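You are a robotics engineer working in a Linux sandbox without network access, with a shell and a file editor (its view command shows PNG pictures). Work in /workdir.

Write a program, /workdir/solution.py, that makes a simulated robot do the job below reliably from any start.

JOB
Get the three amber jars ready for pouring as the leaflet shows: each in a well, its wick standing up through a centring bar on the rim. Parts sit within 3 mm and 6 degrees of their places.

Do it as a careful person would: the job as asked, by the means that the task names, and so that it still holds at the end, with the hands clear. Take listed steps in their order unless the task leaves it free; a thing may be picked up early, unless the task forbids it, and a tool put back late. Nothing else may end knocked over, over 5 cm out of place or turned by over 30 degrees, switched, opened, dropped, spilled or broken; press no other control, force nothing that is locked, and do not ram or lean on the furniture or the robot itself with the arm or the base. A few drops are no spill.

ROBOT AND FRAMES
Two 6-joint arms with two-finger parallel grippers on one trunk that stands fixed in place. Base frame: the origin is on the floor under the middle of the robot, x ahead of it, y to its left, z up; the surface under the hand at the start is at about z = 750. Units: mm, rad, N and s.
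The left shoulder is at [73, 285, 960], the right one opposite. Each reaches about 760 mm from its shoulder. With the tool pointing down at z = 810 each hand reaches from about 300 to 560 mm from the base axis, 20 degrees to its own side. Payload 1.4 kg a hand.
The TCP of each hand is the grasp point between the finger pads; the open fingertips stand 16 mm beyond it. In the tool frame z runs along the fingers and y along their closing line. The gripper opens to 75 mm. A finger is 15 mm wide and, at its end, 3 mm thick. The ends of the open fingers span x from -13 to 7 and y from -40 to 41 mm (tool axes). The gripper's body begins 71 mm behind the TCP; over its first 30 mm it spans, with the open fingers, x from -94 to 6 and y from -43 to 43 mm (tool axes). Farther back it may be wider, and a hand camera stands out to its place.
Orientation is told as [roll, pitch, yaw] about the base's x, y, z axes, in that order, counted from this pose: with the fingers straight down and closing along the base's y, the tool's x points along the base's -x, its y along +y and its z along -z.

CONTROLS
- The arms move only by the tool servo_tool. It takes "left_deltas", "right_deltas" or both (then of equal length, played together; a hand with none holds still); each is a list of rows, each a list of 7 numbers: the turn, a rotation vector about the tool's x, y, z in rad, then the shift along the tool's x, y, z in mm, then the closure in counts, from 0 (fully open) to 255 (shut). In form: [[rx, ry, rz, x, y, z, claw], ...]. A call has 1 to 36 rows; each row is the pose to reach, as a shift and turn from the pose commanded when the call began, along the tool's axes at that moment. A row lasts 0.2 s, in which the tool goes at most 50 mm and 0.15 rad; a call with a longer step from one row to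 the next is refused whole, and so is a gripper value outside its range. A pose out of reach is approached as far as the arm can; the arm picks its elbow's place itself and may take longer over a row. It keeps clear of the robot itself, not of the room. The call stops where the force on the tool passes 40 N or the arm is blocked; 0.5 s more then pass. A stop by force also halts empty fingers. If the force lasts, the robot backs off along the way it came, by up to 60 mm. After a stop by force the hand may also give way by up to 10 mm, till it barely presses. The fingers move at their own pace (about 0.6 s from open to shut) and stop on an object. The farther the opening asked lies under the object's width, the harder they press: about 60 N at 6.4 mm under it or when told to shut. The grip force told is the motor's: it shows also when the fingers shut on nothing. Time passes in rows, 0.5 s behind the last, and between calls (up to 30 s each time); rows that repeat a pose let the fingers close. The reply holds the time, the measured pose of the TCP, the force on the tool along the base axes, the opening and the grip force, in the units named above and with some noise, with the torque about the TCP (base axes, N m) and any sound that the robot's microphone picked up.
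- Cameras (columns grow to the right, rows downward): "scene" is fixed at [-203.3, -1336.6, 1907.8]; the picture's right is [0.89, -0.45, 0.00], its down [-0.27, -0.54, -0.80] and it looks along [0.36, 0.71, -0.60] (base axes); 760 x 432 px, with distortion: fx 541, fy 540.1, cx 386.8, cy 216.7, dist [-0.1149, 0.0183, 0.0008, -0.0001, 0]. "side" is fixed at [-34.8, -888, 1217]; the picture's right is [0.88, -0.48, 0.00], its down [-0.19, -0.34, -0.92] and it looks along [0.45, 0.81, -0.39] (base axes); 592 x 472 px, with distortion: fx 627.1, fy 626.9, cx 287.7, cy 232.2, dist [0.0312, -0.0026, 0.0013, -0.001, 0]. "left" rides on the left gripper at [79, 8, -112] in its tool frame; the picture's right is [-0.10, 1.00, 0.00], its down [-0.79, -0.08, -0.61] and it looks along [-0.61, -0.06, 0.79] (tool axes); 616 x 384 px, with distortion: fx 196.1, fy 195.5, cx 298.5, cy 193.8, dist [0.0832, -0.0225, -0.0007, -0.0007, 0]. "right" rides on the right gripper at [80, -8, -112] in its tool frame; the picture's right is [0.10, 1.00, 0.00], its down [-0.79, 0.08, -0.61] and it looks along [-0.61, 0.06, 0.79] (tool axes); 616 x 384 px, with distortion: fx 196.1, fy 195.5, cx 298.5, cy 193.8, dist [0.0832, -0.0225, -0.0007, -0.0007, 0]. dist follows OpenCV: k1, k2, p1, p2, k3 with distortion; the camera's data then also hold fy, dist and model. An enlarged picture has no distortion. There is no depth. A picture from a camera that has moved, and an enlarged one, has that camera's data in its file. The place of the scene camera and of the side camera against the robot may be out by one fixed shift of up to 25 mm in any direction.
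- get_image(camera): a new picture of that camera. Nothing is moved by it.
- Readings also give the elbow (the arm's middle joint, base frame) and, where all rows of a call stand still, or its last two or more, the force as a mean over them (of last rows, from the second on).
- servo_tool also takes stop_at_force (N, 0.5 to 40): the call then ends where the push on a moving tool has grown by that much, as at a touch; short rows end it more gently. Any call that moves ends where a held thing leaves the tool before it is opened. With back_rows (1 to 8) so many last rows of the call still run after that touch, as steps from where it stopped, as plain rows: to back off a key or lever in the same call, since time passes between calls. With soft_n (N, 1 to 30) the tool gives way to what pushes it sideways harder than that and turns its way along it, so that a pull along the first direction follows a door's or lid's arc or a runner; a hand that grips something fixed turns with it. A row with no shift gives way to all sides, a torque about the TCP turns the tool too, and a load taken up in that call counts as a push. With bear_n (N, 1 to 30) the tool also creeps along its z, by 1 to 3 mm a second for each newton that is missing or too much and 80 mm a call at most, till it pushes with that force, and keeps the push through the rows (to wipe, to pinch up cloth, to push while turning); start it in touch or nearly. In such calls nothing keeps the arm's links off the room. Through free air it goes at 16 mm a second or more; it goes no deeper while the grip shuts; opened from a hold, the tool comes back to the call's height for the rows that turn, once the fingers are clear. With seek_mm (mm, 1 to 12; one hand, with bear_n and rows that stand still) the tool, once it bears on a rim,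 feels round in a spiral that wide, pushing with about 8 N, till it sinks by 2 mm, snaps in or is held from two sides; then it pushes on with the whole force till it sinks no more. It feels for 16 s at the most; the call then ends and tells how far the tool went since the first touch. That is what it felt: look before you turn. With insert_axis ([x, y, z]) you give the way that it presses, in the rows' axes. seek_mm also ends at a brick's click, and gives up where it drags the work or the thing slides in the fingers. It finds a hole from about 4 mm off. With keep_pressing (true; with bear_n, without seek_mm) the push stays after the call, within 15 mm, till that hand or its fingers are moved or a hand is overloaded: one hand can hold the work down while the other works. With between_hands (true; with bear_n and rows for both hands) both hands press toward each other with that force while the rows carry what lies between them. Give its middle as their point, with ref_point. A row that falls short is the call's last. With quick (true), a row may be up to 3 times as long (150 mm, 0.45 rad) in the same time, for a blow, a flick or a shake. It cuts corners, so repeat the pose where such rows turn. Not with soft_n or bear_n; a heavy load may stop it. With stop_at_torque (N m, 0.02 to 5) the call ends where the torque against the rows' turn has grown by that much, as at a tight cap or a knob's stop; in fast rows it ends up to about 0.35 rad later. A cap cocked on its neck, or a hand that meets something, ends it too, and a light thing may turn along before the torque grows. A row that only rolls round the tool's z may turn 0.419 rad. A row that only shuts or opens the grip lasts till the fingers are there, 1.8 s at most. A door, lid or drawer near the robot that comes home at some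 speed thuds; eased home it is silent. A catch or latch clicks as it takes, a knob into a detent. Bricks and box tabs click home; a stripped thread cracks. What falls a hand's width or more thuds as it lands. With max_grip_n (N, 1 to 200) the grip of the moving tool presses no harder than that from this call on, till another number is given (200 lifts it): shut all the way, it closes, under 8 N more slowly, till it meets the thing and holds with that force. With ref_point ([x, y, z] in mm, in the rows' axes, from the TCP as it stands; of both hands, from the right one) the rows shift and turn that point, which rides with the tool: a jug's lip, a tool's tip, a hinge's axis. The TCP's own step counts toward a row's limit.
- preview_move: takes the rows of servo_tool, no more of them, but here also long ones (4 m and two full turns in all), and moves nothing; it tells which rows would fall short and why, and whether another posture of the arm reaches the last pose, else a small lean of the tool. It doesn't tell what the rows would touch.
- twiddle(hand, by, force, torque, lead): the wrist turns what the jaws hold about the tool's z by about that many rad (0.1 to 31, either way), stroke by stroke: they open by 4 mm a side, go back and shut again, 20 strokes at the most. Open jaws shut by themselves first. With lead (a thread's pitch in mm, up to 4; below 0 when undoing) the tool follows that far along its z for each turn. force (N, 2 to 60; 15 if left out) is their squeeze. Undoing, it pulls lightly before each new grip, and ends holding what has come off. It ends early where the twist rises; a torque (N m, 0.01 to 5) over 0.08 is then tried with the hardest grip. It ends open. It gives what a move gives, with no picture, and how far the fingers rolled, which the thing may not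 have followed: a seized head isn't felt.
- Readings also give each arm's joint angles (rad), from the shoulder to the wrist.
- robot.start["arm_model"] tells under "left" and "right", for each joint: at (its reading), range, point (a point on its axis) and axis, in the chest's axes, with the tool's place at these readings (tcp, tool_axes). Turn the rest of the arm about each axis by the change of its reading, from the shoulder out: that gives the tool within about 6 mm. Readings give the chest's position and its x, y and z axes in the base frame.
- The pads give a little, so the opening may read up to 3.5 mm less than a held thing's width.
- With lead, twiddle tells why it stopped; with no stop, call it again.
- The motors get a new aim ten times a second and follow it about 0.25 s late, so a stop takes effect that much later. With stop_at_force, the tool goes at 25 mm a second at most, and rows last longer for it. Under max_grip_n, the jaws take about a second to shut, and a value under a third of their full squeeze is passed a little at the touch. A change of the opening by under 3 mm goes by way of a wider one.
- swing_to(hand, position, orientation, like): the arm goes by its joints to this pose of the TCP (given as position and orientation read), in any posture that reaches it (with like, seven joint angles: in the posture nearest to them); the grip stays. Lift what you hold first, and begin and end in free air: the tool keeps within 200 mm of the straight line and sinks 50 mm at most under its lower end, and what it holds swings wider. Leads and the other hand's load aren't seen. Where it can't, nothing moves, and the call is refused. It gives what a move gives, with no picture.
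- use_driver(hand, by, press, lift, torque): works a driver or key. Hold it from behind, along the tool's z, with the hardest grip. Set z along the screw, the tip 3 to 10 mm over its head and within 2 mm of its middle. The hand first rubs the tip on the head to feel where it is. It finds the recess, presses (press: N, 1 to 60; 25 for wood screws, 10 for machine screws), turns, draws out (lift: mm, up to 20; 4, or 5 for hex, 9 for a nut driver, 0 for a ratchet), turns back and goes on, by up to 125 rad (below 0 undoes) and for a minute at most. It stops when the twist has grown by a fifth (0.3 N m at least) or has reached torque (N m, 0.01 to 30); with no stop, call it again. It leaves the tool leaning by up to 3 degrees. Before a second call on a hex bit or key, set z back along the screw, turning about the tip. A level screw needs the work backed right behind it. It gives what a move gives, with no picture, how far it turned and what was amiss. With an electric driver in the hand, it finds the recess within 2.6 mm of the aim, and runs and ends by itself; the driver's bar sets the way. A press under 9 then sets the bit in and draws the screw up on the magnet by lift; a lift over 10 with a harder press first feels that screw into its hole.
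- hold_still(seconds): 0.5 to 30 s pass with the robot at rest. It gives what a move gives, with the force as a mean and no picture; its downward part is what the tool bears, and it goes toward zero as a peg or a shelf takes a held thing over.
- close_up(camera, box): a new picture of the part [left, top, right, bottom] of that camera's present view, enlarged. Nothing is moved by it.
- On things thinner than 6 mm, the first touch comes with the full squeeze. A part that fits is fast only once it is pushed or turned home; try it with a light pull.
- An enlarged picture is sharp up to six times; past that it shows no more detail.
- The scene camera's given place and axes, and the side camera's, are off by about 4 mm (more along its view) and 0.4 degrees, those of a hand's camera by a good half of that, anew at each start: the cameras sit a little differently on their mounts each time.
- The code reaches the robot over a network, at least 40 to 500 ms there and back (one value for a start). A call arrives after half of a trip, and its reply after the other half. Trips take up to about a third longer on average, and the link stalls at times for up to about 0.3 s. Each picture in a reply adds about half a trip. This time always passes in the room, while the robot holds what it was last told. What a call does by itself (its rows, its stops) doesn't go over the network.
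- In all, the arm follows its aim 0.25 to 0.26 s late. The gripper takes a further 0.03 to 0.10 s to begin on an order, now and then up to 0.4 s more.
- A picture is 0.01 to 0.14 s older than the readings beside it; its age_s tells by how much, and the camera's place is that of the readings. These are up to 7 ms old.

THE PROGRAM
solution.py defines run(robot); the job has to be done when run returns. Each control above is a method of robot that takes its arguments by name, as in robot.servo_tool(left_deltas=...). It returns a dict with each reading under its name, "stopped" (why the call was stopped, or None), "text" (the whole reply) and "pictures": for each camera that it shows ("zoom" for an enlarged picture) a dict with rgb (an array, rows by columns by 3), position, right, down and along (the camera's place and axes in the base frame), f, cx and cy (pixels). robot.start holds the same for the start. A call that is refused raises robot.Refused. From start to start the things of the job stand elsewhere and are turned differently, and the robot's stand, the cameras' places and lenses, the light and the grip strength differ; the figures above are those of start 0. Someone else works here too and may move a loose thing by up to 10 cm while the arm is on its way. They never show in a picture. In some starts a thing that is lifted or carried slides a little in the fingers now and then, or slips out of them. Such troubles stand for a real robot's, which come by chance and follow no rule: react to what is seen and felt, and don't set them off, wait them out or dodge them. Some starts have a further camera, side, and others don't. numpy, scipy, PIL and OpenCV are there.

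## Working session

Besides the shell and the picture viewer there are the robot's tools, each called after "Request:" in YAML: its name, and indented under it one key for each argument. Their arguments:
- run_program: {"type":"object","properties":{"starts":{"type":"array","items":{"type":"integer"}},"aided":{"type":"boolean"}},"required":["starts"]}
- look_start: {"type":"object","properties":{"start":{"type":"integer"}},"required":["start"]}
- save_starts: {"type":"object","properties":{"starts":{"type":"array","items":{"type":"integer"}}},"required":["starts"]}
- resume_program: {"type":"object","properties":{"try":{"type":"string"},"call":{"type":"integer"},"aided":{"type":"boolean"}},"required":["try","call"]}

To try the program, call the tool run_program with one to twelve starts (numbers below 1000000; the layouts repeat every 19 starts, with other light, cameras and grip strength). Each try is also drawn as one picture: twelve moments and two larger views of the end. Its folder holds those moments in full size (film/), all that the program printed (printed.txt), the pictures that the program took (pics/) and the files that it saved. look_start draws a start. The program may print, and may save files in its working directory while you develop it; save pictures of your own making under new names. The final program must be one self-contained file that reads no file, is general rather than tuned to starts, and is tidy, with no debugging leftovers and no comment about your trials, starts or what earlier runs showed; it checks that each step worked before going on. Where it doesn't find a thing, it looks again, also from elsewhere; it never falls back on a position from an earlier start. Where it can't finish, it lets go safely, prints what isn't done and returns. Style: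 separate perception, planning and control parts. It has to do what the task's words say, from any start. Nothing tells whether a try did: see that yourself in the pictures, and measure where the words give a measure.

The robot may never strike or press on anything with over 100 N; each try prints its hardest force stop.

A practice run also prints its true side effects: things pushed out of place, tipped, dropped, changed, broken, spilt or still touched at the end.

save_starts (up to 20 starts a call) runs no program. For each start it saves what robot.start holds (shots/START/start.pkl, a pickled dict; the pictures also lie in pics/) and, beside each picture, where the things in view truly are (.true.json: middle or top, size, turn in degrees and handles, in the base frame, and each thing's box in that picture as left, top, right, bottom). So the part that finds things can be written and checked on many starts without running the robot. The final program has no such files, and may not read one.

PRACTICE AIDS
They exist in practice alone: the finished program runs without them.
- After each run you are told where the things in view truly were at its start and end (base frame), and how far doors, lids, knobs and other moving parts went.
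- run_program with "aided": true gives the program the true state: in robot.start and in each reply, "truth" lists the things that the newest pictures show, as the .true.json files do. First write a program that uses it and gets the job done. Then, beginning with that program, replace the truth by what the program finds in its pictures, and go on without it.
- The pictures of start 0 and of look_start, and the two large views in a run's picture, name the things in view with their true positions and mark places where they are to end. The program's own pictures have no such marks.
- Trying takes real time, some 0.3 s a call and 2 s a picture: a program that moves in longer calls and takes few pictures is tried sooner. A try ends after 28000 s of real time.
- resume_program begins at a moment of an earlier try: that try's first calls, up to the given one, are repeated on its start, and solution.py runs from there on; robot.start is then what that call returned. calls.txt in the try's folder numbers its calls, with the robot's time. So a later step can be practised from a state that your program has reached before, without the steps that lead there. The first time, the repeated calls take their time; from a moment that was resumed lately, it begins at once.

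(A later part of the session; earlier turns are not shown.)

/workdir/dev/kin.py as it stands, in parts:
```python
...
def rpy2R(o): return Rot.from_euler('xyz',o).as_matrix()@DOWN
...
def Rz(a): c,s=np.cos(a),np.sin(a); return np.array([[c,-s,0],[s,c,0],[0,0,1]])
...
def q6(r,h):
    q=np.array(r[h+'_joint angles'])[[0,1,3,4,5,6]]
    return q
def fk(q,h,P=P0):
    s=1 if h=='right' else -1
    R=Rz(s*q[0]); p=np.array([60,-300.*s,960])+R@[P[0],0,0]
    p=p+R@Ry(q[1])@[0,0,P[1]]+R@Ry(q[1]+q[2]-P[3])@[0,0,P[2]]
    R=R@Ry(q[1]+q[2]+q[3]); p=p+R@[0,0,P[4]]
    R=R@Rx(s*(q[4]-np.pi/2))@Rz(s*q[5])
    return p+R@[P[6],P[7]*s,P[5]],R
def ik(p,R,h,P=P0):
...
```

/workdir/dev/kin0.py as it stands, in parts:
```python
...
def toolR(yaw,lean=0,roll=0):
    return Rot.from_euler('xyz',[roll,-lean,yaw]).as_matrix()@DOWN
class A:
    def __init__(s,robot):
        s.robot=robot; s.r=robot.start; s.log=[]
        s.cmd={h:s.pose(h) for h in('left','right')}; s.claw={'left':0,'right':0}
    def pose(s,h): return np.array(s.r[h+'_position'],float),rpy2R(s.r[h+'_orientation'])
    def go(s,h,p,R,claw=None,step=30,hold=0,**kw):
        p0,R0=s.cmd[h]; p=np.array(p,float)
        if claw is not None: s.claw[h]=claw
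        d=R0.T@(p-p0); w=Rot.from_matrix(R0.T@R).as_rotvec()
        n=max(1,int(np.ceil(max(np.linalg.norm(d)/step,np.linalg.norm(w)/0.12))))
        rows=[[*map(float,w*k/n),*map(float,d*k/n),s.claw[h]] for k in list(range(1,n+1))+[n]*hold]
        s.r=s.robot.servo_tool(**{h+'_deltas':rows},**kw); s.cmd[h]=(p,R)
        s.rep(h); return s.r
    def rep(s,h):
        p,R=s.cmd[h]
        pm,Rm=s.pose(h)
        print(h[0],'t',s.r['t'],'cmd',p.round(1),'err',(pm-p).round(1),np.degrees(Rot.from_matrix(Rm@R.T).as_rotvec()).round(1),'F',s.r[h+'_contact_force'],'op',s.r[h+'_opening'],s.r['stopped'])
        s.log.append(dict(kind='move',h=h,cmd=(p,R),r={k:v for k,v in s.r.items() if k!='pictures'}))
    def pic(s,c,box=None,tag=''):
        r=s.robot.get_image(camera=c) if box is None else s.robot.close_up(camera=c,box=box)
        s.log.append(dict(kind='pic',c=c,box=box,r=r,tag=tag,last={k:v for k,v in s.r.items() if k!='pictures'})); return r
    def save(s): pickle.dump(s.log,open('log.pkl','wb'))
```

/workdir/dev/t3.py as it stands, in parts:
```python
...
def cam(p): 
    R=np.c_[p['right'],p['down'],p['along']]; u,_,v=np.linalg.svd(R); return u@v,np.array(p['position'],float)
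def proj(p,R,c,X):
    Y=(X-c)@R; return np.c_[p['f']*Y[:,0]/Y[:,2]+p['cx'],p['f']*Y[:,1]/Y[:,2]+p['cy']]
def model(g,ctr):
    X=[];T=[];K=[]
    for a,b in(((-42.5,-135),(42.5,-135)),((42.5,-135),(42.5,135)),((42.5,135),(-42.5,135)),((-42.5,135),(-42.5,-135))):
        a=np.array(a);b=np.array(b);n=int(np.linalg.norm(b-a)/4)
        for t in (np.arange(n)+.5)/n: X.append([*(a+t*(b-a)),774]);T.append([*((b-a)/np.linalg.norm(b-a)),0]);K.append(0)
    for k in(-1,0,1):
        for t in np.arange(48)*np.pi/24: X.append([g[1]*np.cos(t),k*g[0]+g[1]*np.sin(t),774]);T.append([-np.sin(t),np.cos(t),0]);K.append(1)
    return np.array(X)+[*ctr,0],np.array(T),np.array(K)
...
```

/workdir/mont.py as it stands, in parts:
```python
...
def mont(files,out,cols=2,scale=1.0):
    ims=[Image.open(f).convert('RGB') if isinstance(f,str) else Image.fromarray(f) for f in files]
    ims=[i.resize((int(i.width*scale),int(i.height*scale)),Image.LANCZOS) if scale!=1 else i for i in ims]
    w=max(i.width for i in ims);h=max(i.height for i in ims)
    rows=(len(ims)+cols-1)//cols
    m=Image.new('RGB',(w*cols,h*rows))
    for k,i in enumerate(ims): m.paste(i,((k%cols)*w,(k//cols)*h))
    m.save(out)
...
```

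View /workdir/pics/a.png

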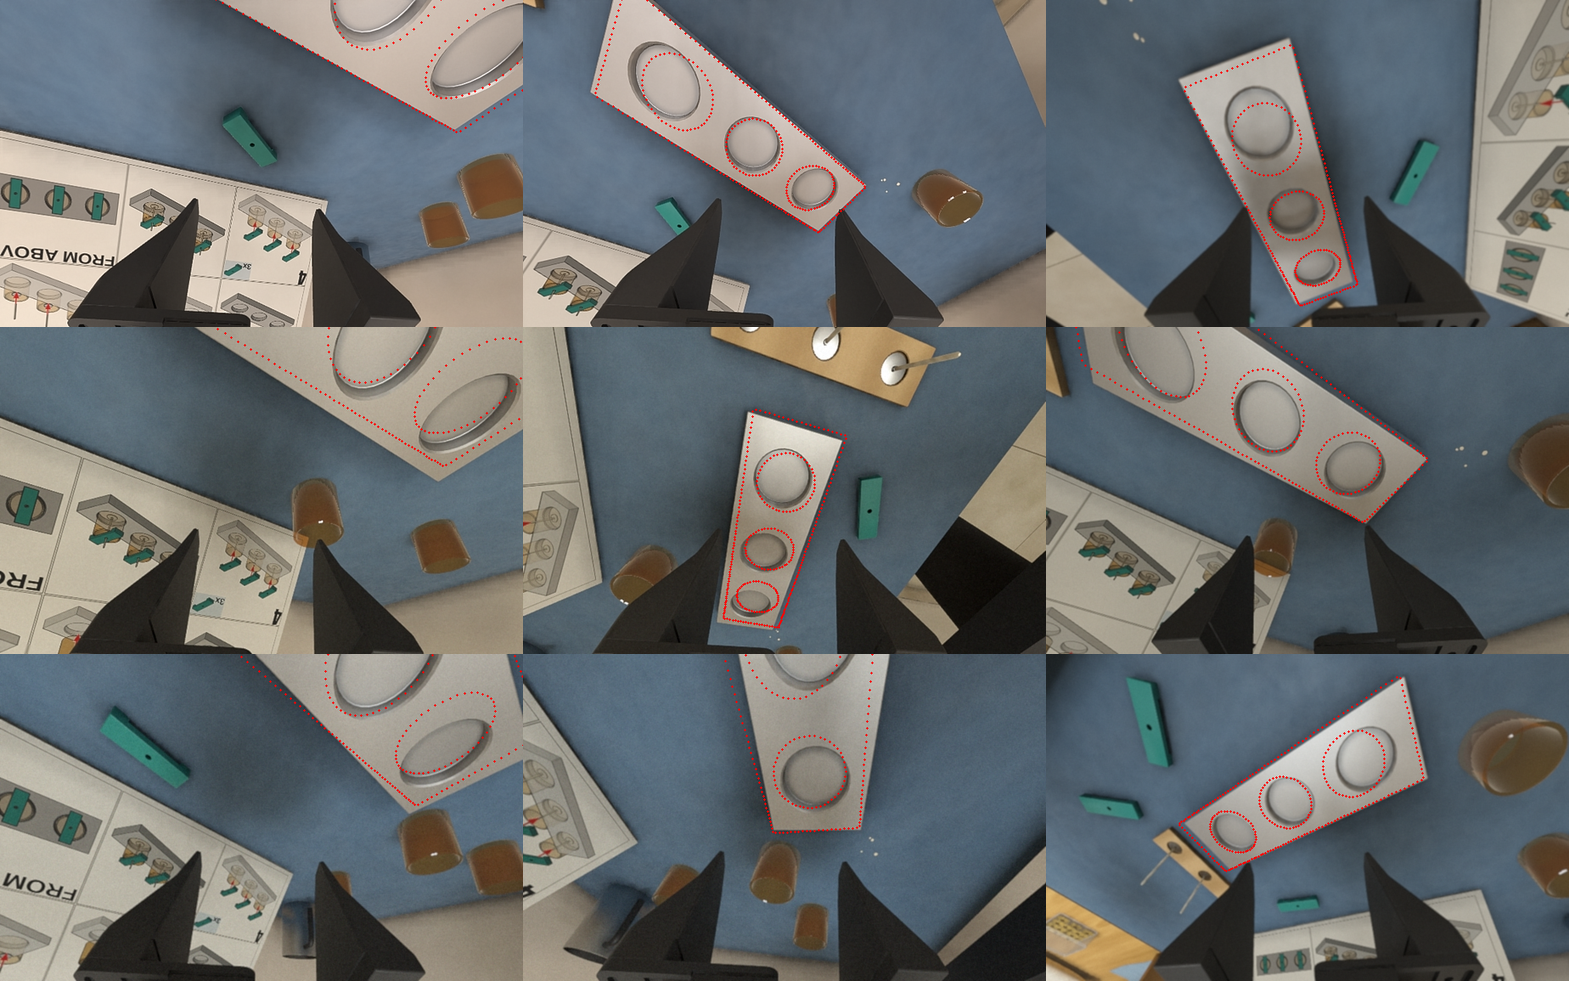

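```bash
cd /workdir; cat > dev/t4.py <<'E'
from t3 import *
def search(im,u,n,rad):
    s=np.arange(-rad-1,rad+1.01,0.5); t=np.c_[-n[:,1],n[:,0]]
    P=0
    for o in(-1.5,0,1.5):
        g=(u[:,None]+s[None,:,None]*n[:,None]+o*t[:,None]).astype(np.float32)
        P=P+cv2.remap(im,g[...,0],g[...,1],cv2.INTER_LINEAR,borderValue=(np.nan,)*3)/3
    G=np.linalg.norm(P[:,2:]-P[:,:-2],axis=2); s=s[1:-1]
    ok=np.isfinite(G).all(1)&(np.nan_to_num(P).max(2).min(1)>55); G=np.nan_to_num(G)
    k=np.clip(np.argmax(G*np.exp(-.5*(s/rad)**2),1),1,len(s)-2); i=np.arange(len(u))
    a,b,c=G[i,k-1],G[i,k],G[i,k+1]
    return s[k]+.25*np.clip((a-c)/np.minimum(a-2*b+c,-1e-6),-1,1),ok&(b>4)
def fit(p,ctr,g):
    R,c=cam(p); im=cv2.GaussianBlur(p['rgb'].astype(np.float32),(0,0),.7); x=np.zeros(8)
    for rad in(22,16,10,6,3,2):
        def un(x): return Rot.from_rotvec(x[:3]/200).as_matrix()@R,c+x[3:6]
        X,T,K=model(g+x[6:],ctr); u=proj(p,*un(x),X); t=proj(p,*un(x),X+.1*T)-u; t/=np.linalg.norm(t,axis=1)[:,None]; n=np.c_[t[:,1],-t[:,0]]
        d,ok=search(im,u,n,rad); v=u+d[:,None]*n
        def f(x): return np.r_[((proj(p,*un(x),model(g+x[6:],ctr)[0])-v)*n).sum(1)[ok],x[:6]*.02*rad/3,x[6:]*(3 if rad>4 else .3)]
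        r=least_squares(f,x,loss='cauchy',f_scale=rad/6);x=r.x
    cov=np.linalg.inv(r.jac.T@r.jac)*.3**2
    return un(x),x,(np.abs(r.fun[:-8])<.6).mean(),ok.sum(),np.sqrt(np.diag(cov))[:6].max()
if __name__=='__main__':
  out=[]
  for s,ctr in((0,(415,-100)),(5,(465,-50)),(7,(365,-50))):
    L=pickle.load(open(f'../runs/004_start{s}/log.pkl','rb'))
    for l in L:
      if l.get('tag') in('plate','platestep'):
        p=l['r']['pictures']['zoom'];h=l['c']
        (R1,c1),x,inl,n,sd=fit(p,ctr,np.array([85,29.]))
        R,c=cam(p);pt=np.array(l['last'][h+'_position']);Rt=rpy2R(l['last'][h+'_orientation'])
        D=R1@R.T; p1=c1+D@(pt-c); q=ik(pt,Rt,h); A=Rz(q[0]*(1 if h=='right' else -1))
        if inl>.65 and sd<1.0:
            out.append((s,h,l['tag'],q,p1,D@Rt,c1,R1,Rt.T@(c-pt),Rt.T@R))
            if s!=7 and (l['tag']=='plate' or s==0): print(s,h[0],l['tag'][-1],q,'dp',(A.T@(p1-pt)).round(1),'dw',np.degrees(A.T@x[:3]/200).round(1),x[6:].round(1),round(inl,2))
  pickle.dump(out,open('poses.pkl','wb'))
E
cd dev; python t4.py | sed 's/  */ /g'
```

```text
0 r e [ 0.39 0.61 1.53 0.46 1.31 -0.14] dp [-3.2 -2.6 1.5] dw [ 0.5 -1.4 -0.2] [ 0.5 -1.6] 0.84
0 r e [0.48 0.63 1.36 1.15 1.69 0.09] dp [-0.8 2.6 -1.1] dw [-0.4 -1.6 -0.7] [ 3.3 -0.6] 0.84
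0 r e [ 0.71 0.65 1.35 0.82 1.59 -0.4 ] dp [-0.7 4.6 -1.5] dw [-1.6 -0.8 -0.8] [ 2.6 -2. ] 0.82
0 r e [ 0.51 0.74 1.1 1.3 1.46 -0.06] dp [-0.9 4.5 -1.2] dw [-0.8 -1.7 -0.3] [ 3.3 -0.5] 0.9
0 r e [0.65 0.78 1.02 1.09 1.74 0.1 ] dp [0.4 3.4 0.1] dw [ 0.3 -0.5 -0. ] [ 1.1 -1.7] 0.79
0 r e [ 0.42 0.58 1.53 0.73 1.21 -0.57] dp [-2.7 5. 1.3] dw [-0.9 -1.1 -0.3] [ 1.9 -1.9] 0.82
0 r e [0.52 0.75 1.1 1.29 1.45 0.65] dp [ 0.1 1.5 -1.3] dw [-0.7 -1.7 -0.6] [ 3.2 -0.6] 0.85
0 r e [0.55 0.74 1.12 1.17 1.5 0.65] dp [-0.2 2.3 -1.1] dw [-0.7 -1.5 -0.6] [ 3.3 -0.5] 0.88
0 r e [0.46 0.68 1.14 1.2 1.78 0.9 ] dp [-2.6 4.1 0.9] dw [-0.3 -2.5 -0.1] [-1.1 -4.1] 0.67
0 r p [0.46 0.49 1.7 0.81 1.65 0.45] dp [-0.9 2.7 -0. ] dw [-0.4 -1.5 -0.3] [ 3.3 -0.6] 0.9
0 r p [0.46 0.49 1.69 0.82 1.65 0.45] dp [-0.9 2. -0.1] dw [-0.3 -1.6 -0.4] [ 3.3 -0.6] 0.9
0 r p [0.46 0.49 1.68 0.82 1.66 0.46] dp [-0.7 2.4 0. ] dw [-0.3 -1.6 -0.5] [ 2.2 -1.5] 0.69
0 r p [0.46 0.51 1.66 0.83 1.67 0.46] dp [-0.6 1.4 -0.1] dw [-0.3 -1.6 -0.6] [ 2.2 -1.6] 0.69
0 r p [0.47 0.52 1.66 0.84 1.67 0.47] dp [-0.6 1.8 -0. ] dw [-0.4 -1.5 -0.6] [ 2.2 -1.5] 0.68
0 r p [0.47 0.51 1.66 0.84 1.67 0.47] dp [-0.7 2. -0.1] dw [-0.4 -1.5 -0.5] [ 2.2 -1.5] 0.68
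0 r p [0.46 0.51 1.66 0.84 1.67 0.47] dp [-0.5 2.5 -0.1] dw [-0.4 -1.5 -0.4] [ 2.2 -1.5] 0.69
0 r p [0.46 0.51 1.67 0.83 1.66 0.46] dp [-0.6 3. -0.1] dw [-0.4 -1.5 -0.3] [ 2.2 -1.5] 0.69
0 r p [0.46 0.51 1.67 0.83 1.66 0.46] dp [-0.6 3.2 -0.3] dw [-0.5 -1.5 -0.3] [ 2.2 -1.5] 0.68
0 r p [0.46 0.49 1.69 0.82 1.65 0.45] dp [-1. 3. -0.3] dw [-0.4 -1.5 -0.3] [ 3.3 -0.5] 0.91
0 r p [0.45 0.49 1.69 0.82 1.65 0.45] dp [-0.9 3. -0.3] dw [-0.5 -1.5 -0.3] [ 2.1 -1.6] 0.68
0 r p [0.46 0.49 1.69 0.81 1.65 0.45] dp [-0.9 2.8 -0.1] dw [-0.3 -1.5 -0.3] [ 2.2 -1.5] 0.69
0 r p [0.46 0.49 1.69 0.82 1.65 0.45] dp [-0.8 2.7 0.1] dw [-0.4 -1.5 -0.4] [ 2.2 -1.5] 0.69
0 r p [0.46 0.49 1.68 0.83 1.65 0.45] dp [-0.6 2.2 0.1] dw [-0.3 -1.6 -0.5] [ 2.2 -1.5] 0.69
0 r p [0.46 0.5 1.67 0.83 1.66 0.46] dp [-0.8 1.5 -0.2] dw [-0.3 -1.6 -0.5] [ 3.3 -0.5] 0.9
0 r p [0.46 0.51 1.66 0.84 1.66 0.46] dp [-0.7 1.3 -0.2] dw [-0.3 -1.6 -0.6] [ 2.2 -1.5] 0.69
0 l e [ 0.85 0.8 1.07 0.95 1.48 -0.82] dp [ 2.9 -7.8 3. ] dw [ 1.6 -0.9 0.8] [ 0.5 -2. ] 0.91
0 l e [ 0.9 1.05 0.71 1.26 1.74 -0.89] dp [ 2.7 -4.4 2.9] dw [ 1.5 -1.5 1. ] [ 3.3 -1. ] 0.78
0 l e [0.72 0.9 0.88 1.19 1.7 1.2 ] dp [ 2.5 -4. 1.9] dw [ 1.8 -1.4 0.7] [ 2.9 -0.8] 0.85
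0 l e [0.75 0.9 0.96 1.04 1.67 0.89] dp [ 3.1 -1.3 2.6] dw [ 1.8 -1.4 1.2] [ 3.1 -0.7] 0.83
0 l e [0.71 0.9 0.95 1.11 1.68 0.85] dp [ 2.8 -4.7 1.8] dw [ 1.8 -1.5 0.7] [ 3.1 -0.7] 0.84
0 l e [ 0.83 1.05 0.69 1.32 1.7 -0.31] dp [ 6. -1.8 4.1] dw [ 0.2 -0. 1.1] [ 2.6 -2. ] 0.73
0 l e [0.8 1.03 0.77 0.92 1.84 0.2 ] dp [ 2.1 -8.9 4.1] dw [ 1.9 -1.4 1.1] [ 1.2 -1.7] 0.68
0 l e [ 0.9 0.97 0.84 1.02 1.18 -1.11] dp [ 2.3 -3.3 0.5] dw [ 1.8 -0.6 1.3] [ 1.9 -2.3] 0.89
0 l e [ 0.87 0.96 0.87 1.1 1.66 -0.52] dp [ 4.6 -9.5 1.6] dw [ 2.1 -1.5 0.9] [ 2. -1.9] 0.76
0 l e [0.67 0.98 0.64 1.28 1.49 0.51] dp [ 2.9 -5.2 2.4] dw [ 1.9 -1.2 0.9] [ 3. -0.7] 0.83
0 l e [0.79 0.97 0.92 0.7 1.81 0.13] dp [11.2 -7.3 -2.6] dw [ 1.1 -1.6 1.4] [ 3.3 -4.9] 0.72
0 l e [ 0.93 0.95 0.79 1.08 1.35 -1.08] dp [ 3.2 -5.2 1.2] dw [ 2. -0.7 1.3] [ 2.2 -2. ] 0.9
5 r e [ 0.45 0.88 1.04 0.67 1.31 -0.12] dp [-2.1 -9.4 -8. ] dw [1.2 1.8 1.7] [-8.4 -4.8] 0.87
5 r e [0.42 0.82 1.09 0.75 1.58 0.06] dp [ 8.3 -3.7 -28.2] dw [ 9.7 -0.5 5.6] [10.8 -3.4] 0.73
5 r e [ 0.5 0.92 0.84 1.24 1.3 -0.75] dp [-0. -2.7 -3.2] dw [0.3 2.5 1.1] [ 3.3 -2.8] 0.68
5 r e [0.53 0.98 0.73 1.42 1.69 0.1 ] dp [-2.1 -5. -3.5] dw [1.7 2.1 0.8] [ 3.1 -0.6] 0.85
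5 r e [ 0.72 1.03 0.66 1.13 1.58 -0.43] dp [-1.5 -4.9 -8.6] dw [-0.1 3.3 1.2] [ 3. -2.3] 0.78
5 r e [ 0.52 0.79 1.09 1.27 1.62 -1.19] dp [-1.6 -3.9 -5.7] dw [1.8 2.3 1.1] [ 3.3 -0.7] 0.85
5 r e [ 0.48 0.83 1.06 0.93 1.22 -0.57] dp [ 3.7 6.4 -4.8] dw [-1.2 3.1 2.1] [ 5. -3.9] 0.71
5 r e [0.46 0.88 1.03 1.08 2.02 1.1 ] dp [ 3.9 -3.6 -13.3] dw [-0.3 5.7 -0.4] [-2.9 -5.5] 0.77
5 r e [ 0.58 0.79 1.12 1.1 1.74 -0.5 ] dp [-3.2 -6.7 -6.4] dw [1.5 2.6 0.9] [ 3.3 -0.6] 0.92
5 r e [0.41 0.73 1.28 0.81 1.46 0.28] dp [-2.4 -2.6 -5.5] dw [0.9 1.8 1.6] [ 3.3 -0.5] 0.88
5 r e [0.53 1.03 0.67 1.38 1.46 0.65] dp [-2.4 -6.1 -3.2] dw [1.4 1.6 0.9] [ 3.2 -0.6] 0.88
5 r e [0.49 0.84 1. 1.16 1.67 0.94] dp [-2.9 -2.1 -5.2] dw [1.4 2. 1.4] [ 3.3 -0.5] 0.87
5 l e [0.58 0.92 0.84 1.2 1.7 1.19] dp [-3.2 -2. 1.9] dw [-0.5 -0.3 -2.7] [ 3.2 -0.6] 0.92
5 l e [0.62 0.93 0.91 1.06 1.67 0.88] dp [-3.2 2.4 1.9] dw [-0.4 -0.3 -2.4] [ 3.2 -0.6] 0.89
5 l e [0.56 0.93 0.89 1.14 1.68 0.84] dp [-3.1 -1.4 1.6] dw [-0.7 -0.3 -2.7] [ 3.2 -0.6] 0.9
5 l e [ 0.76 1. 0.79 1.05 1.18 -1.12] dp [ 0.1 5.4 -0.7] dw [ 0.2 -0.8 -2.2] [ 1.9 -2.3] 0.88
5 l e [ 0.79 0.96 0.76 1.09 1.36 -1.08] dp [ 0.6 3.7 -1.7] dw [ 0.4 -0.3 -2.3] [ 2.1 -1.9] 0.86
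5 l e [0.63 1.04 0.67 1.13 1.62 0.53] dp [-3.3 -0.1 1.5] dw [-0.2 -0.4 -2.9] [ 3.2 -0.5] 0.89
5 l e [ 0.63 0.95 0.91 0.94 1.47 -0.3 ] dp [-1.3 3. 1.6] dw [-0.6 0.3 -2.8] [ 3.7 -1.6] 0.77/workdir/dev/t4.py:22: RuntimeWarning: Mean of empty slice.
  return un(x),x,(np.abs(r.fun[:-8])<.6).mean(),ok.sum(),np.sqrt(np.diag(cov))[:6].max()
numpy/_core/_methods.py:144: RuntimeWarning: invalid value encountered in scalar divide
  ret = ret.dtype.type(ret / rcount)
```

```bash
cd /workdir; python - <<'E'
s=open('dev/kin0.py').read()
s=s.replace("        print(h[0],'t'","        s.txt.append(' '.join(map(str,(h[0],'t'").replace("s.r['stopped'])\n","s.r['stopped']))))\n").replace("s.log=[]","s.log=[]; s.txt=[]").replace("def save(s): ","def save(s): open('log.txt','w').write('\\n'.join(s.txt)); ")
s+='''    def rows(a,h,Q,**kw):
        p0,R0=a.cmd[h]; rows=[]
        for q in Q:
            p,R=fk(q,h); rows.append([*map(float,Rot.from_matrix(R0.T@R).as_rotvec()),*map(float,R0.T@(p-p0)),a.claw[h]])
        a.r=a.robot.servo_tool(**{h+'_deltas':rows},**kw); a.cmd[h]=(p,R); a.rep(h)
    def goq(a,h,q,hold=0,n=None):
        q0=ik(*a.cmd[h],h); n=min(34,n or int(np.ceil(np.abs(q-q0).sum()/0.13))+1)
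        a.rows(h,[q0+(q-q0)*k/n for k in list(range(1,n+1))+[n]*hold])
'''
open('dev/kin0.py','w').write(s)
E
cat dev/kin.py dev/kin0.py > solution.py; cat >> solution.py <<'E'
def run(robot):
    a=A(robot); d=np.radians; rng=np.random.default_rng(1); h='right'
    S=robot.start['pictures']['side']
    def side(p,r,tag):
        v=np.array(p)-S['position'];z=v@S['along'];u=S['f']*(v@S['right'])/z+S['cx'];w=S['f']*(v@S['down'])/z+S['cy'];k=r*S['f']/z
        a.pic('side',[int(max(0,u-k)),int(max(0,w-k*.8)),int(min(592,u+k)),int(min(472,w+k*.8))],tag)
    a.goq('left',ik(np.array([280,330,980.]),toolR(0),'left'))
    a.go(h,[420,-420,900],toolR(d(-40))); side([420,-420,1010],220,'shape')
    a.go(h,[420,-420,900],toolR(d(46))); side([420,-420,1010],220,'shape')
    a.go(h,[461,-480,830],toolR(d(-15),d(15)),claw=100); a.pic(h,[180,60,420,210],'bar')
    for z in(790,775,770): a.go(h,[461,-480,z],toolR(d(-15),d(15)),step=8)
    for k in range(5):
        e=767.5-a.pose(h)[0][2]
        if abs(e)<1.2: break
        a.go(h,a.cmd[h][0]+[0,0,e],a.cmd[h][1])
    a.pic(h,[215,100,385,206],'bar'); side([461,-478,770],60,'s')
    a.go(h,*a.cmd[h],claw=255,hold=3,max_grip_n=20); a.pic(h,[215,100,385,206],'bar')
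    a.go(h,[430,-470,900],toolR(d(-15),d(15))); a.pic(h,[215,100,385,206],'held')
    q=ik(*a.cmd[h],h); q0=q.copy(); q[0]=-0.2; q[5]=0
    for v in (0.1,3.04):
        q[4]=v
        if fk(q,h)[1][1,2]<0: break
    a.goq(h,q); side(a.pose(h)[0],55,'under')
    a.goq(h,q0)
    a.go(h,[461,-480,790],toolR(d(-15),d(15)))
    a.go(h,[461,-480,750],toolR(d(-15),d(15)),step=4,stop_at_force=8); a.txt.append(a.r['text'][:400])
    a.cmd[h]=a.pose(h)
    a.go(h,*a.cmd[h],claw=100,hold=2)
    a.go(h,[430,-470,900],toolR(d(-15),d(15)))
    a.go(h,[420,-150,900],toolR(0,d(15)))
    p=np.array([420,-130,860.]);R=toolR(0,d(15))
    a.r=robot.swing_to(hand=h,position=list(p),orientation=[0,-d(15),0]);a.cmd[h]=(p,R);a.rep(h)
    qc=ik(p,R,h); B=np.array([4.7,14,9,8,7.3,7.3])*1e-3
    for mode in range(6):
        for k in range(14):
            q=qc+rng.normal(size=6)*B*(1 if k%2 else 3); qm=ik(*a.pose(h),h); sg=np.sign(q-qm)
            if mode==0: Q=[q+sg*B]*2
            if mode==1: Q=[q+sg*B*.9]*2+[q+sg*B]*3+[q]
            if mode==2: Q=[q+sg*B*m*(-1)**i for i,m in enumerate(np.linspace(1.6,.3,12))]+[q]
            if mode==3: Q=[q+sg*B*m*(-1)**i for i,m in enumerate(np.linspace(1.4,.4,10)) for _ in(0,1)]+[q]
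            if mode==4: Q=[q+sg*B*m*(-1)**i for i,m in enumerate(np.linspace(3,.5,16))]+[q]
            if mode==5: Q=[qm+(q-qm)*m+sg*B for m in np.linspace(0.1,1,10)]+[q+sg*B]
            a.rows(h,Q); a.log[-1].update(mode=mode,q=q,sg=sg)
            if mode in(0,3,4) and k<8: a.pic(h,[100,0,500,200],'plate'); a.log[-1]['mode']=mode
    a.save()
E
```

```text
(no output)
```

Request:
run_program:
  starts: [0]
  aided: true

```text
start 0: the program crashed; ended at 46 s after 35 calls; force stops 0; side effects: none; picture: runs/005_start0/film.png
truly, at the start (base frame, mm): amber votive jar middle [487.0, 158.0, 779.0], turned 60.0 degrees; waxed votive wick middle [298.0, -349.0, 797.0], turned -70.0 degrees; teal centring bar middle [288.0, -217.0, 756.0], turned 103.0 degrees; amber votive jar middle [324.0, 129.0, 779.0], turned 97.0 degrees; waxed votive wick middle [355.0, -329.0, 797.0], turned -70.0 degrees; teal centring bar middle [561.0, -119.0, 756.0], turned 56.0 degrees; amber votive jar middle [576.0, 215.0, 779.0], turned -39.0 degrees; waxed votive wick middle [411.0, -308.0, 797.0], turned -70.0 degrees; teal centring bar middle [461.0, -478.0, 756.0], turned -15.0 degrees; wick stand middle [355.0, -329.0, 755.0], turned -70.0 degrees; cooling plate middle [415.0, -100.0, 762.0], turned -90.0 degrees
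truly, at the end (base frame, mm): amber votive jar middle [487.0, 158.0, 779.0], turned 60.0 degrees; waxed votive wick middle [298.0, -349.0, 797.0], turned -70.0 degrees; teal centring bar middle [288.0, -217.0, 756.0], turned 103.0 degrees; amber votive jar middle [324.0, 129.0, 779.0], turned 97.0 degrees; waxed votive wick middle [355.0, -329.0, 797.0], turned -70.0 degrees; teal centring bar middle [561.0, -119.0, 756.0], turned 56.0 degrees; amber votive jar middle [576.0, 215.0, 779.0], turned -39.0 degrees; waxed votive wick middle [411.0, -308.0, 797.0], turned -70.0 degrees; teal centring bar middle [461.0, -483.0, 756.0], turned -16.0 degrees; cooling plate middle [415.0, -100.0, 762.0], turned -90.0 degrees; wick stand middle [355.0, -329.0, 755.0], turned -70.0 degrees; leaflet middle [740.0, -168.0, 883.0], turned -85.0 degrees
truly, parts that move: yellow flower box lid turns from 0 (shut) to 115 (open) degrees: -0 at the start, -0 to -0 on the way, -0 at the end
Traceback (most recent call last):
  File "solution.py", line 106, in run
    a.rows(h,Q); a.log[-1].update(mode=mode,q=q,sg=sg)
    ~~~~~~^^^^^
  File "solution.py", line 60, in rows
    a.r=a.robot.servo_tool(**{h+'_deltas':rows},**kw); a.cmd[h]=(p,R); a.rep(h)
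        ~~~~~~~~~~~~~~~~~~^^^^^^^^^^^^^^^^^^^^^^^^^^^
Refused: row 1 steps farther than a row can; nothing moved
```

```bash
cd /workdir; R=$(ls -d runs/*|tail -1); head -32 $R/log.txt | sed 's/  */ /g'; cat > dev/t5.py <<'E'
from t4 import *
L=pickle.load(open('../'+sys.argv[1]+'/log.pkl','rb'))
mont([l['r']['pictures']['zoom']['rgb'] for l in L if l['kind']=='pic' and l['tag']!='plate'],'../pics/a.png',3)
for m in range(6):
    M=[l for l in L if l['kind']=='move' and l.get('mode')==m]
    e=np.array([q6(l['r'],'right')-l['q'] for l in M])*1e3; sg=np.array([l['sg'] for l in M])
    ep=np.array([l['r']['right_position']-fk(l['q'],'right')[0] for l in M])
    print(m,'mean',e.mean(0).round(1),'sd',e.std(0).round(1),'dir',(e*sg).mean(0).round(1),'pos sd',ep.std(0))
    o=[]
    for i,l in enumerate(L):
        if l['kind']=='pic' and l.get('mode')==m:
            p=l['r']['pictures']['zoom'];(R1,c1),x,inl,n,sd=fit(p,(415,-100),np.array([88.3,28.4]));R,c=cam(p);pt=np.array(l['last']['right_position']);p1=c1+R1@R.T@(pt-c)
            o.append([*(p1-pt),*(p1-fk(L[i-1]['q'],'right')[0])])
    if o: print('   true-read sd, true-target sd',np.std(o,0))
E
cd dev; python t5.py $R
```

```text
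head: cannot open 'runs/005_start0/log.txt' for reading: No such file or directory
Traceback (most recent call last):
  File "/workdir/dev/t5.py", line 2, in <module>
    L=pickle.load(open('../'+sys.argv[1]+'/log.pkl','rb'))
                  ~~~~^^^^^^^^^^^^^^^^^^^^^^^^^^^^^^^^^^^
FileNotFoundError: [Errno 2] No such file or directory: '../runs/005_start0/log.pkl'
```

View /workdir/pics/a.png

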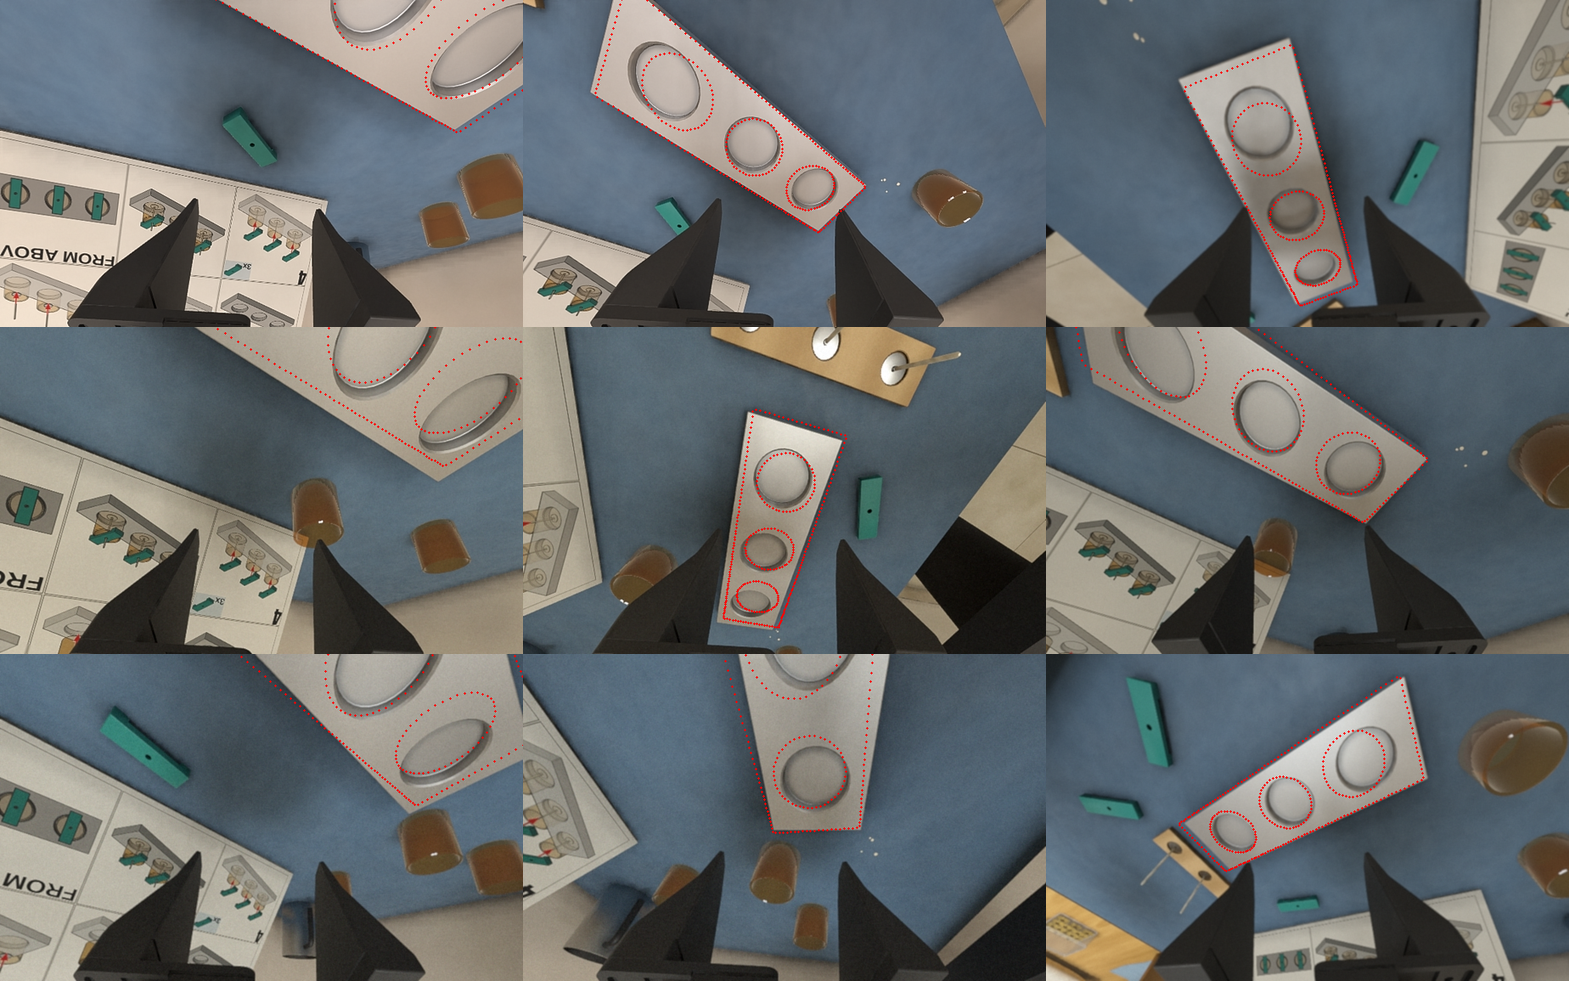

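```bash
cd /workdir; sed -i 's/rng.normal(size=6)\*B\*(1 if k%2 else 3)/rng.uniform(-1,1,6)*B*(1 if k%4<2 else 2)/; s/np.linspace(3,.5,16)/np.r_[1,np.linspace(2,.5,22)]/' solution.py; sed -i 's/^def run(robot):/def run(robot):\n    a=A(robot)\n    try: run2(robot,a)\n    finally: a.save()\ndef run2(robot,a):/; s/^    a=A(robot); d=/    d=/' solution.py
```

```text
(no output)
```

Request:
run_program:
  starts: [0]
  aided: true

```text
start 0: the program ran to its end; ended at 309 s after 134 calls; force stops 0; side effects: none; picture: runs/006_start0/film.png
truly, at the start (base frame, mm): amber votive jar middle [487.0, 158.0, 779.0], turned 60.0 degrees; waxed votive wick middle [298.0, -349.0, 797.0], turned -70.0 degrees; teal centring bar middle [288.0, -217.0, 756.0], turned 103.0 degrees; amber votive jar middle [324.0, 129.0, 779.0], turned 97.0 degrees; waxed votive wick middle [355.0, -329.0, 797.0], turned -70.0 degrees; teal centring bar middle [561.0, -119.0, 756.0], turned 56.0 degrees; amber votive jar middle [576.0, 215.0, 779.0], turned -39.0 degrees; waxed votive wick middle [411.0, -308.0, 797.0], turned -70.0 degrees; teal centring bar middle [461.0, -478.0, 756.0], turned -15.0 degrees; wick stand middle [355.0, -329.0, 755.0], turned -70.0 degrees; cooling plate middle [415.0, -100.0, 762.0], turned -90.0 degrees
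truly, at the end (base frame, mm): amber votive jar middle [487.0, 158.0, 779.0], turned 60.0 degrees; waxed votive wick middle [298.0, -349.0, 797.0], turned -70.0 degrees; teal centring bar middle [288.0, -217.0, 756.0], turned 103.0 degrees; amber votive jar middle [324.0, 129.0, 779.0], turned 97.0 degrees; waxed votive wick middle [355.0, -329.0, 797.0], turned -70.0 degrees; teal centring bar middle [561.0, -119.0, 756.0], turned 56.0 degrees; amber votive jar middle [576.0, 215.0, 779.0], turned -39.0 degrees; waxed votive wick middle [411.0, -308.0, 797.0], turned -70.0 degrees; teal centring bar middle [460.0, -482.0, 756.0], turned -16.0 degrees; cooling plate middle [415.0, -100.0, 762.0], turned -90.0 degrees; wick stand middle [355.0, -329.0, 755.0], turned -70.0 degrees; leaflet middle [740.0, -168.0, 883.0], turned -85.0 degrees
truly, parts that move: yellow flower box lid turns from 0 (shut) to 115 (open) degrees: -0 at the start, -0 to -0 on the way, -0 at the end
```

```bash
cd /workdir; R=$(ls -d runs/*|tail -1); head -30 $R/log.txt | grep -v '^left_\|^right_' | sed 's/  */ /g'; cd dev; python t5.py $R
```

```text
l t 5.6 cmd [280. 330. 980.] err [ 1.8 -2.2 0.6] [ 0.4 0.2 -0.2] F [1.6, -0.9, 0.3] op 74.9 None
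r t 7.6 cmd [ 420. -420. 900.] err [-2.2 3.6 4.1] [-0.1 0.2 0.7] F [-4.0, 1.5, -0.6] op 74.9 None
r t 10.8 cmd [ 420. -420. 900.] err [-0.4 -0.2 -4.1] [ 0.2 1.1 -0.6] F [1.9, -0.5, 0.1] op 74.9 None
r t 13.5 cmd [ 461. -480. 830.] err [1.9 0.4 6.4] [-0.3 -0.4 0.9] F [-1.6, 1.4, 0.0] op 46.1 None
r t 15.3 cmd [ 461. -480. 790.] err [ 3.4 -0.5 6.6] [-0.3 -0.5 0.7] F [1.2, -1.0, 0.5] op 46.1 None
r t 16.3 cmd [ 461. -480. 775.] err [ 2.2 -0.5 6.4] [-0.3 -0.5 0.7] F [0.4, -0.2, 0.3] op 46.1 None
r t 17.1 cmd [ 461. -480. 770.] err [ 2.3 -0.3 6.1] [-0.2 -0.5 0.6] F [0.3, 0.0, 0.4] op 46.1 None
r t 17.9 cmd [ 461. -480. 761.4] err [ 2.4 -0.5 6. ] [-0.2 -0.5 0.6] F [0.8, 0.2, 1.2] op 46.1 None
r t 21.3 cmd [ 461. -480. 761.4] err [ 2.2 -0.6 5.9] [-0.2 -0.4 0.6] F [-0.1, 0.5, 1.1] op 21.6 None
r t 23.0 cmd [ 430. -470. 900.] err [-1.4 2.7 -7.9] [0.4 0.8 0. ] F [-0.1, 0.0, -1.4] op 21.6 None
r t 26.9 cmd [ 388.1 -535.6 1044.7] err [ 0.4 -0.9 -5.5] [1.1 0.7 0. ] F [1.7, 0.7, -0.1] op 21.6 None
r t 30.8 cmd [ 430. -470. 900.] err [-0.3 2.5 -1.2] [-0.4 0.3 -0. ] F [0.0, 0.3, -0.4] op 21.6 None
r t 32.2 cmd [ 461. -480. 790.] err [-3.3 0.9 3.6] [-0.1 0.5 0. ] F [-3.0, 1.4, 0.4] op 21.6 None
r t 34.8 cmd [ 461. -480. 750.] err [ 2.2 -2.7 17.8] [-0.5 -0.4 -0.1] F [-1.9, 0.9, 6.4] op 21.6 None
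t: 34.8
r t 36.5 cmd [ 463.2 -482.7 767.8] err [ 0.1 -0.5 0.9] [0. 0. 0.] F [0.5, 0.9, 0.4] op 45.6 None
r t 38.1 cmd [ 430. -470. 900.] err [ -2.1 2.6 -23.9] [ 0.6 1.1 -0.2] F [-0.1, -0.2, -2.0] op 45.6 None
r t 40.9 cmd [ 420. -150. 900.] err [ -3.1 0.5 -14.2] [ 0.7 -0. 0.2] F [-3.0, -1.9, -0.8] op 45.6 None
r t 41.7 cmd [ 420. -130. 860.] err [-2.4 -2.3 3.3] [0.4 0.6 0.2] F [-1.8, -0.8, -0.1] op 45.6 None
0 mean [-0.4  3.6  1.2 -0.  -1.1 -0.8] sd [2.7 4.  4.4 4.1 3.5 4.7] dir [ 0.  -1.6  1.   0.9  2.6  2.9] pos sd [0.45 1.04 1.27]
   true-read sd, true-target sd [0.54 0.92 0.21 0.4  1.23 1.24]
1 mean [-0.1  3.4 -1.  -0.4 -0.9 -0.5] sd [1.7 2.3 3.3 3.2 1.8 2.6] dir [-1.2 -0.7  0.9  1.9  0.2  1.1] pos sd [0.82 0.87 0.61]
2 mean [ 0.1  2.9  1.5 -1.2 -1.4 -0.4] sd [1.6 3.4 2.3 2.2 1.2 1.6] dir [-0.5 -3.3 -0.8  0.9 -0.9 -0.2] pos sd [0.68 0.58 1.4 ]
3 mean [ 0.3  1.7  3.3 -0.6 -1.2 -1.3] sd [1.2 2.1 2.  2.1 1.3 1.8] dir [ 0.   0.2 -1.5  0.3 -0.1 -0.8] pos sd [0.58 0.38 0.59]
   true-read sd, true-target sd [0.26 0.48 0.16 0.84 0.66 0.71]
4 mean [ 0.6  0.8  2.2 -1.9 -1.8 -0.9] sd [2.  1.9 2.6 1.5 1.4 1.5] dir [-1.5 -0.2 -1.1 -0.8 -0.6  0.4] pos sd [0.8  0.45 0.68]
   true-read sd, true-target sd [0.23 0.53 0.14 0.73 0.71 0.71]
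5 mean [ 0.8  2.6  1.9 -3.5 -0.5 -0.5] sd [1.9 3.1 4.5 5.3 2.3 3.8] dir [1.4 1.8 3.1 4.  0.8 2.8] pos sd [1.36 0.87 0.82]
```

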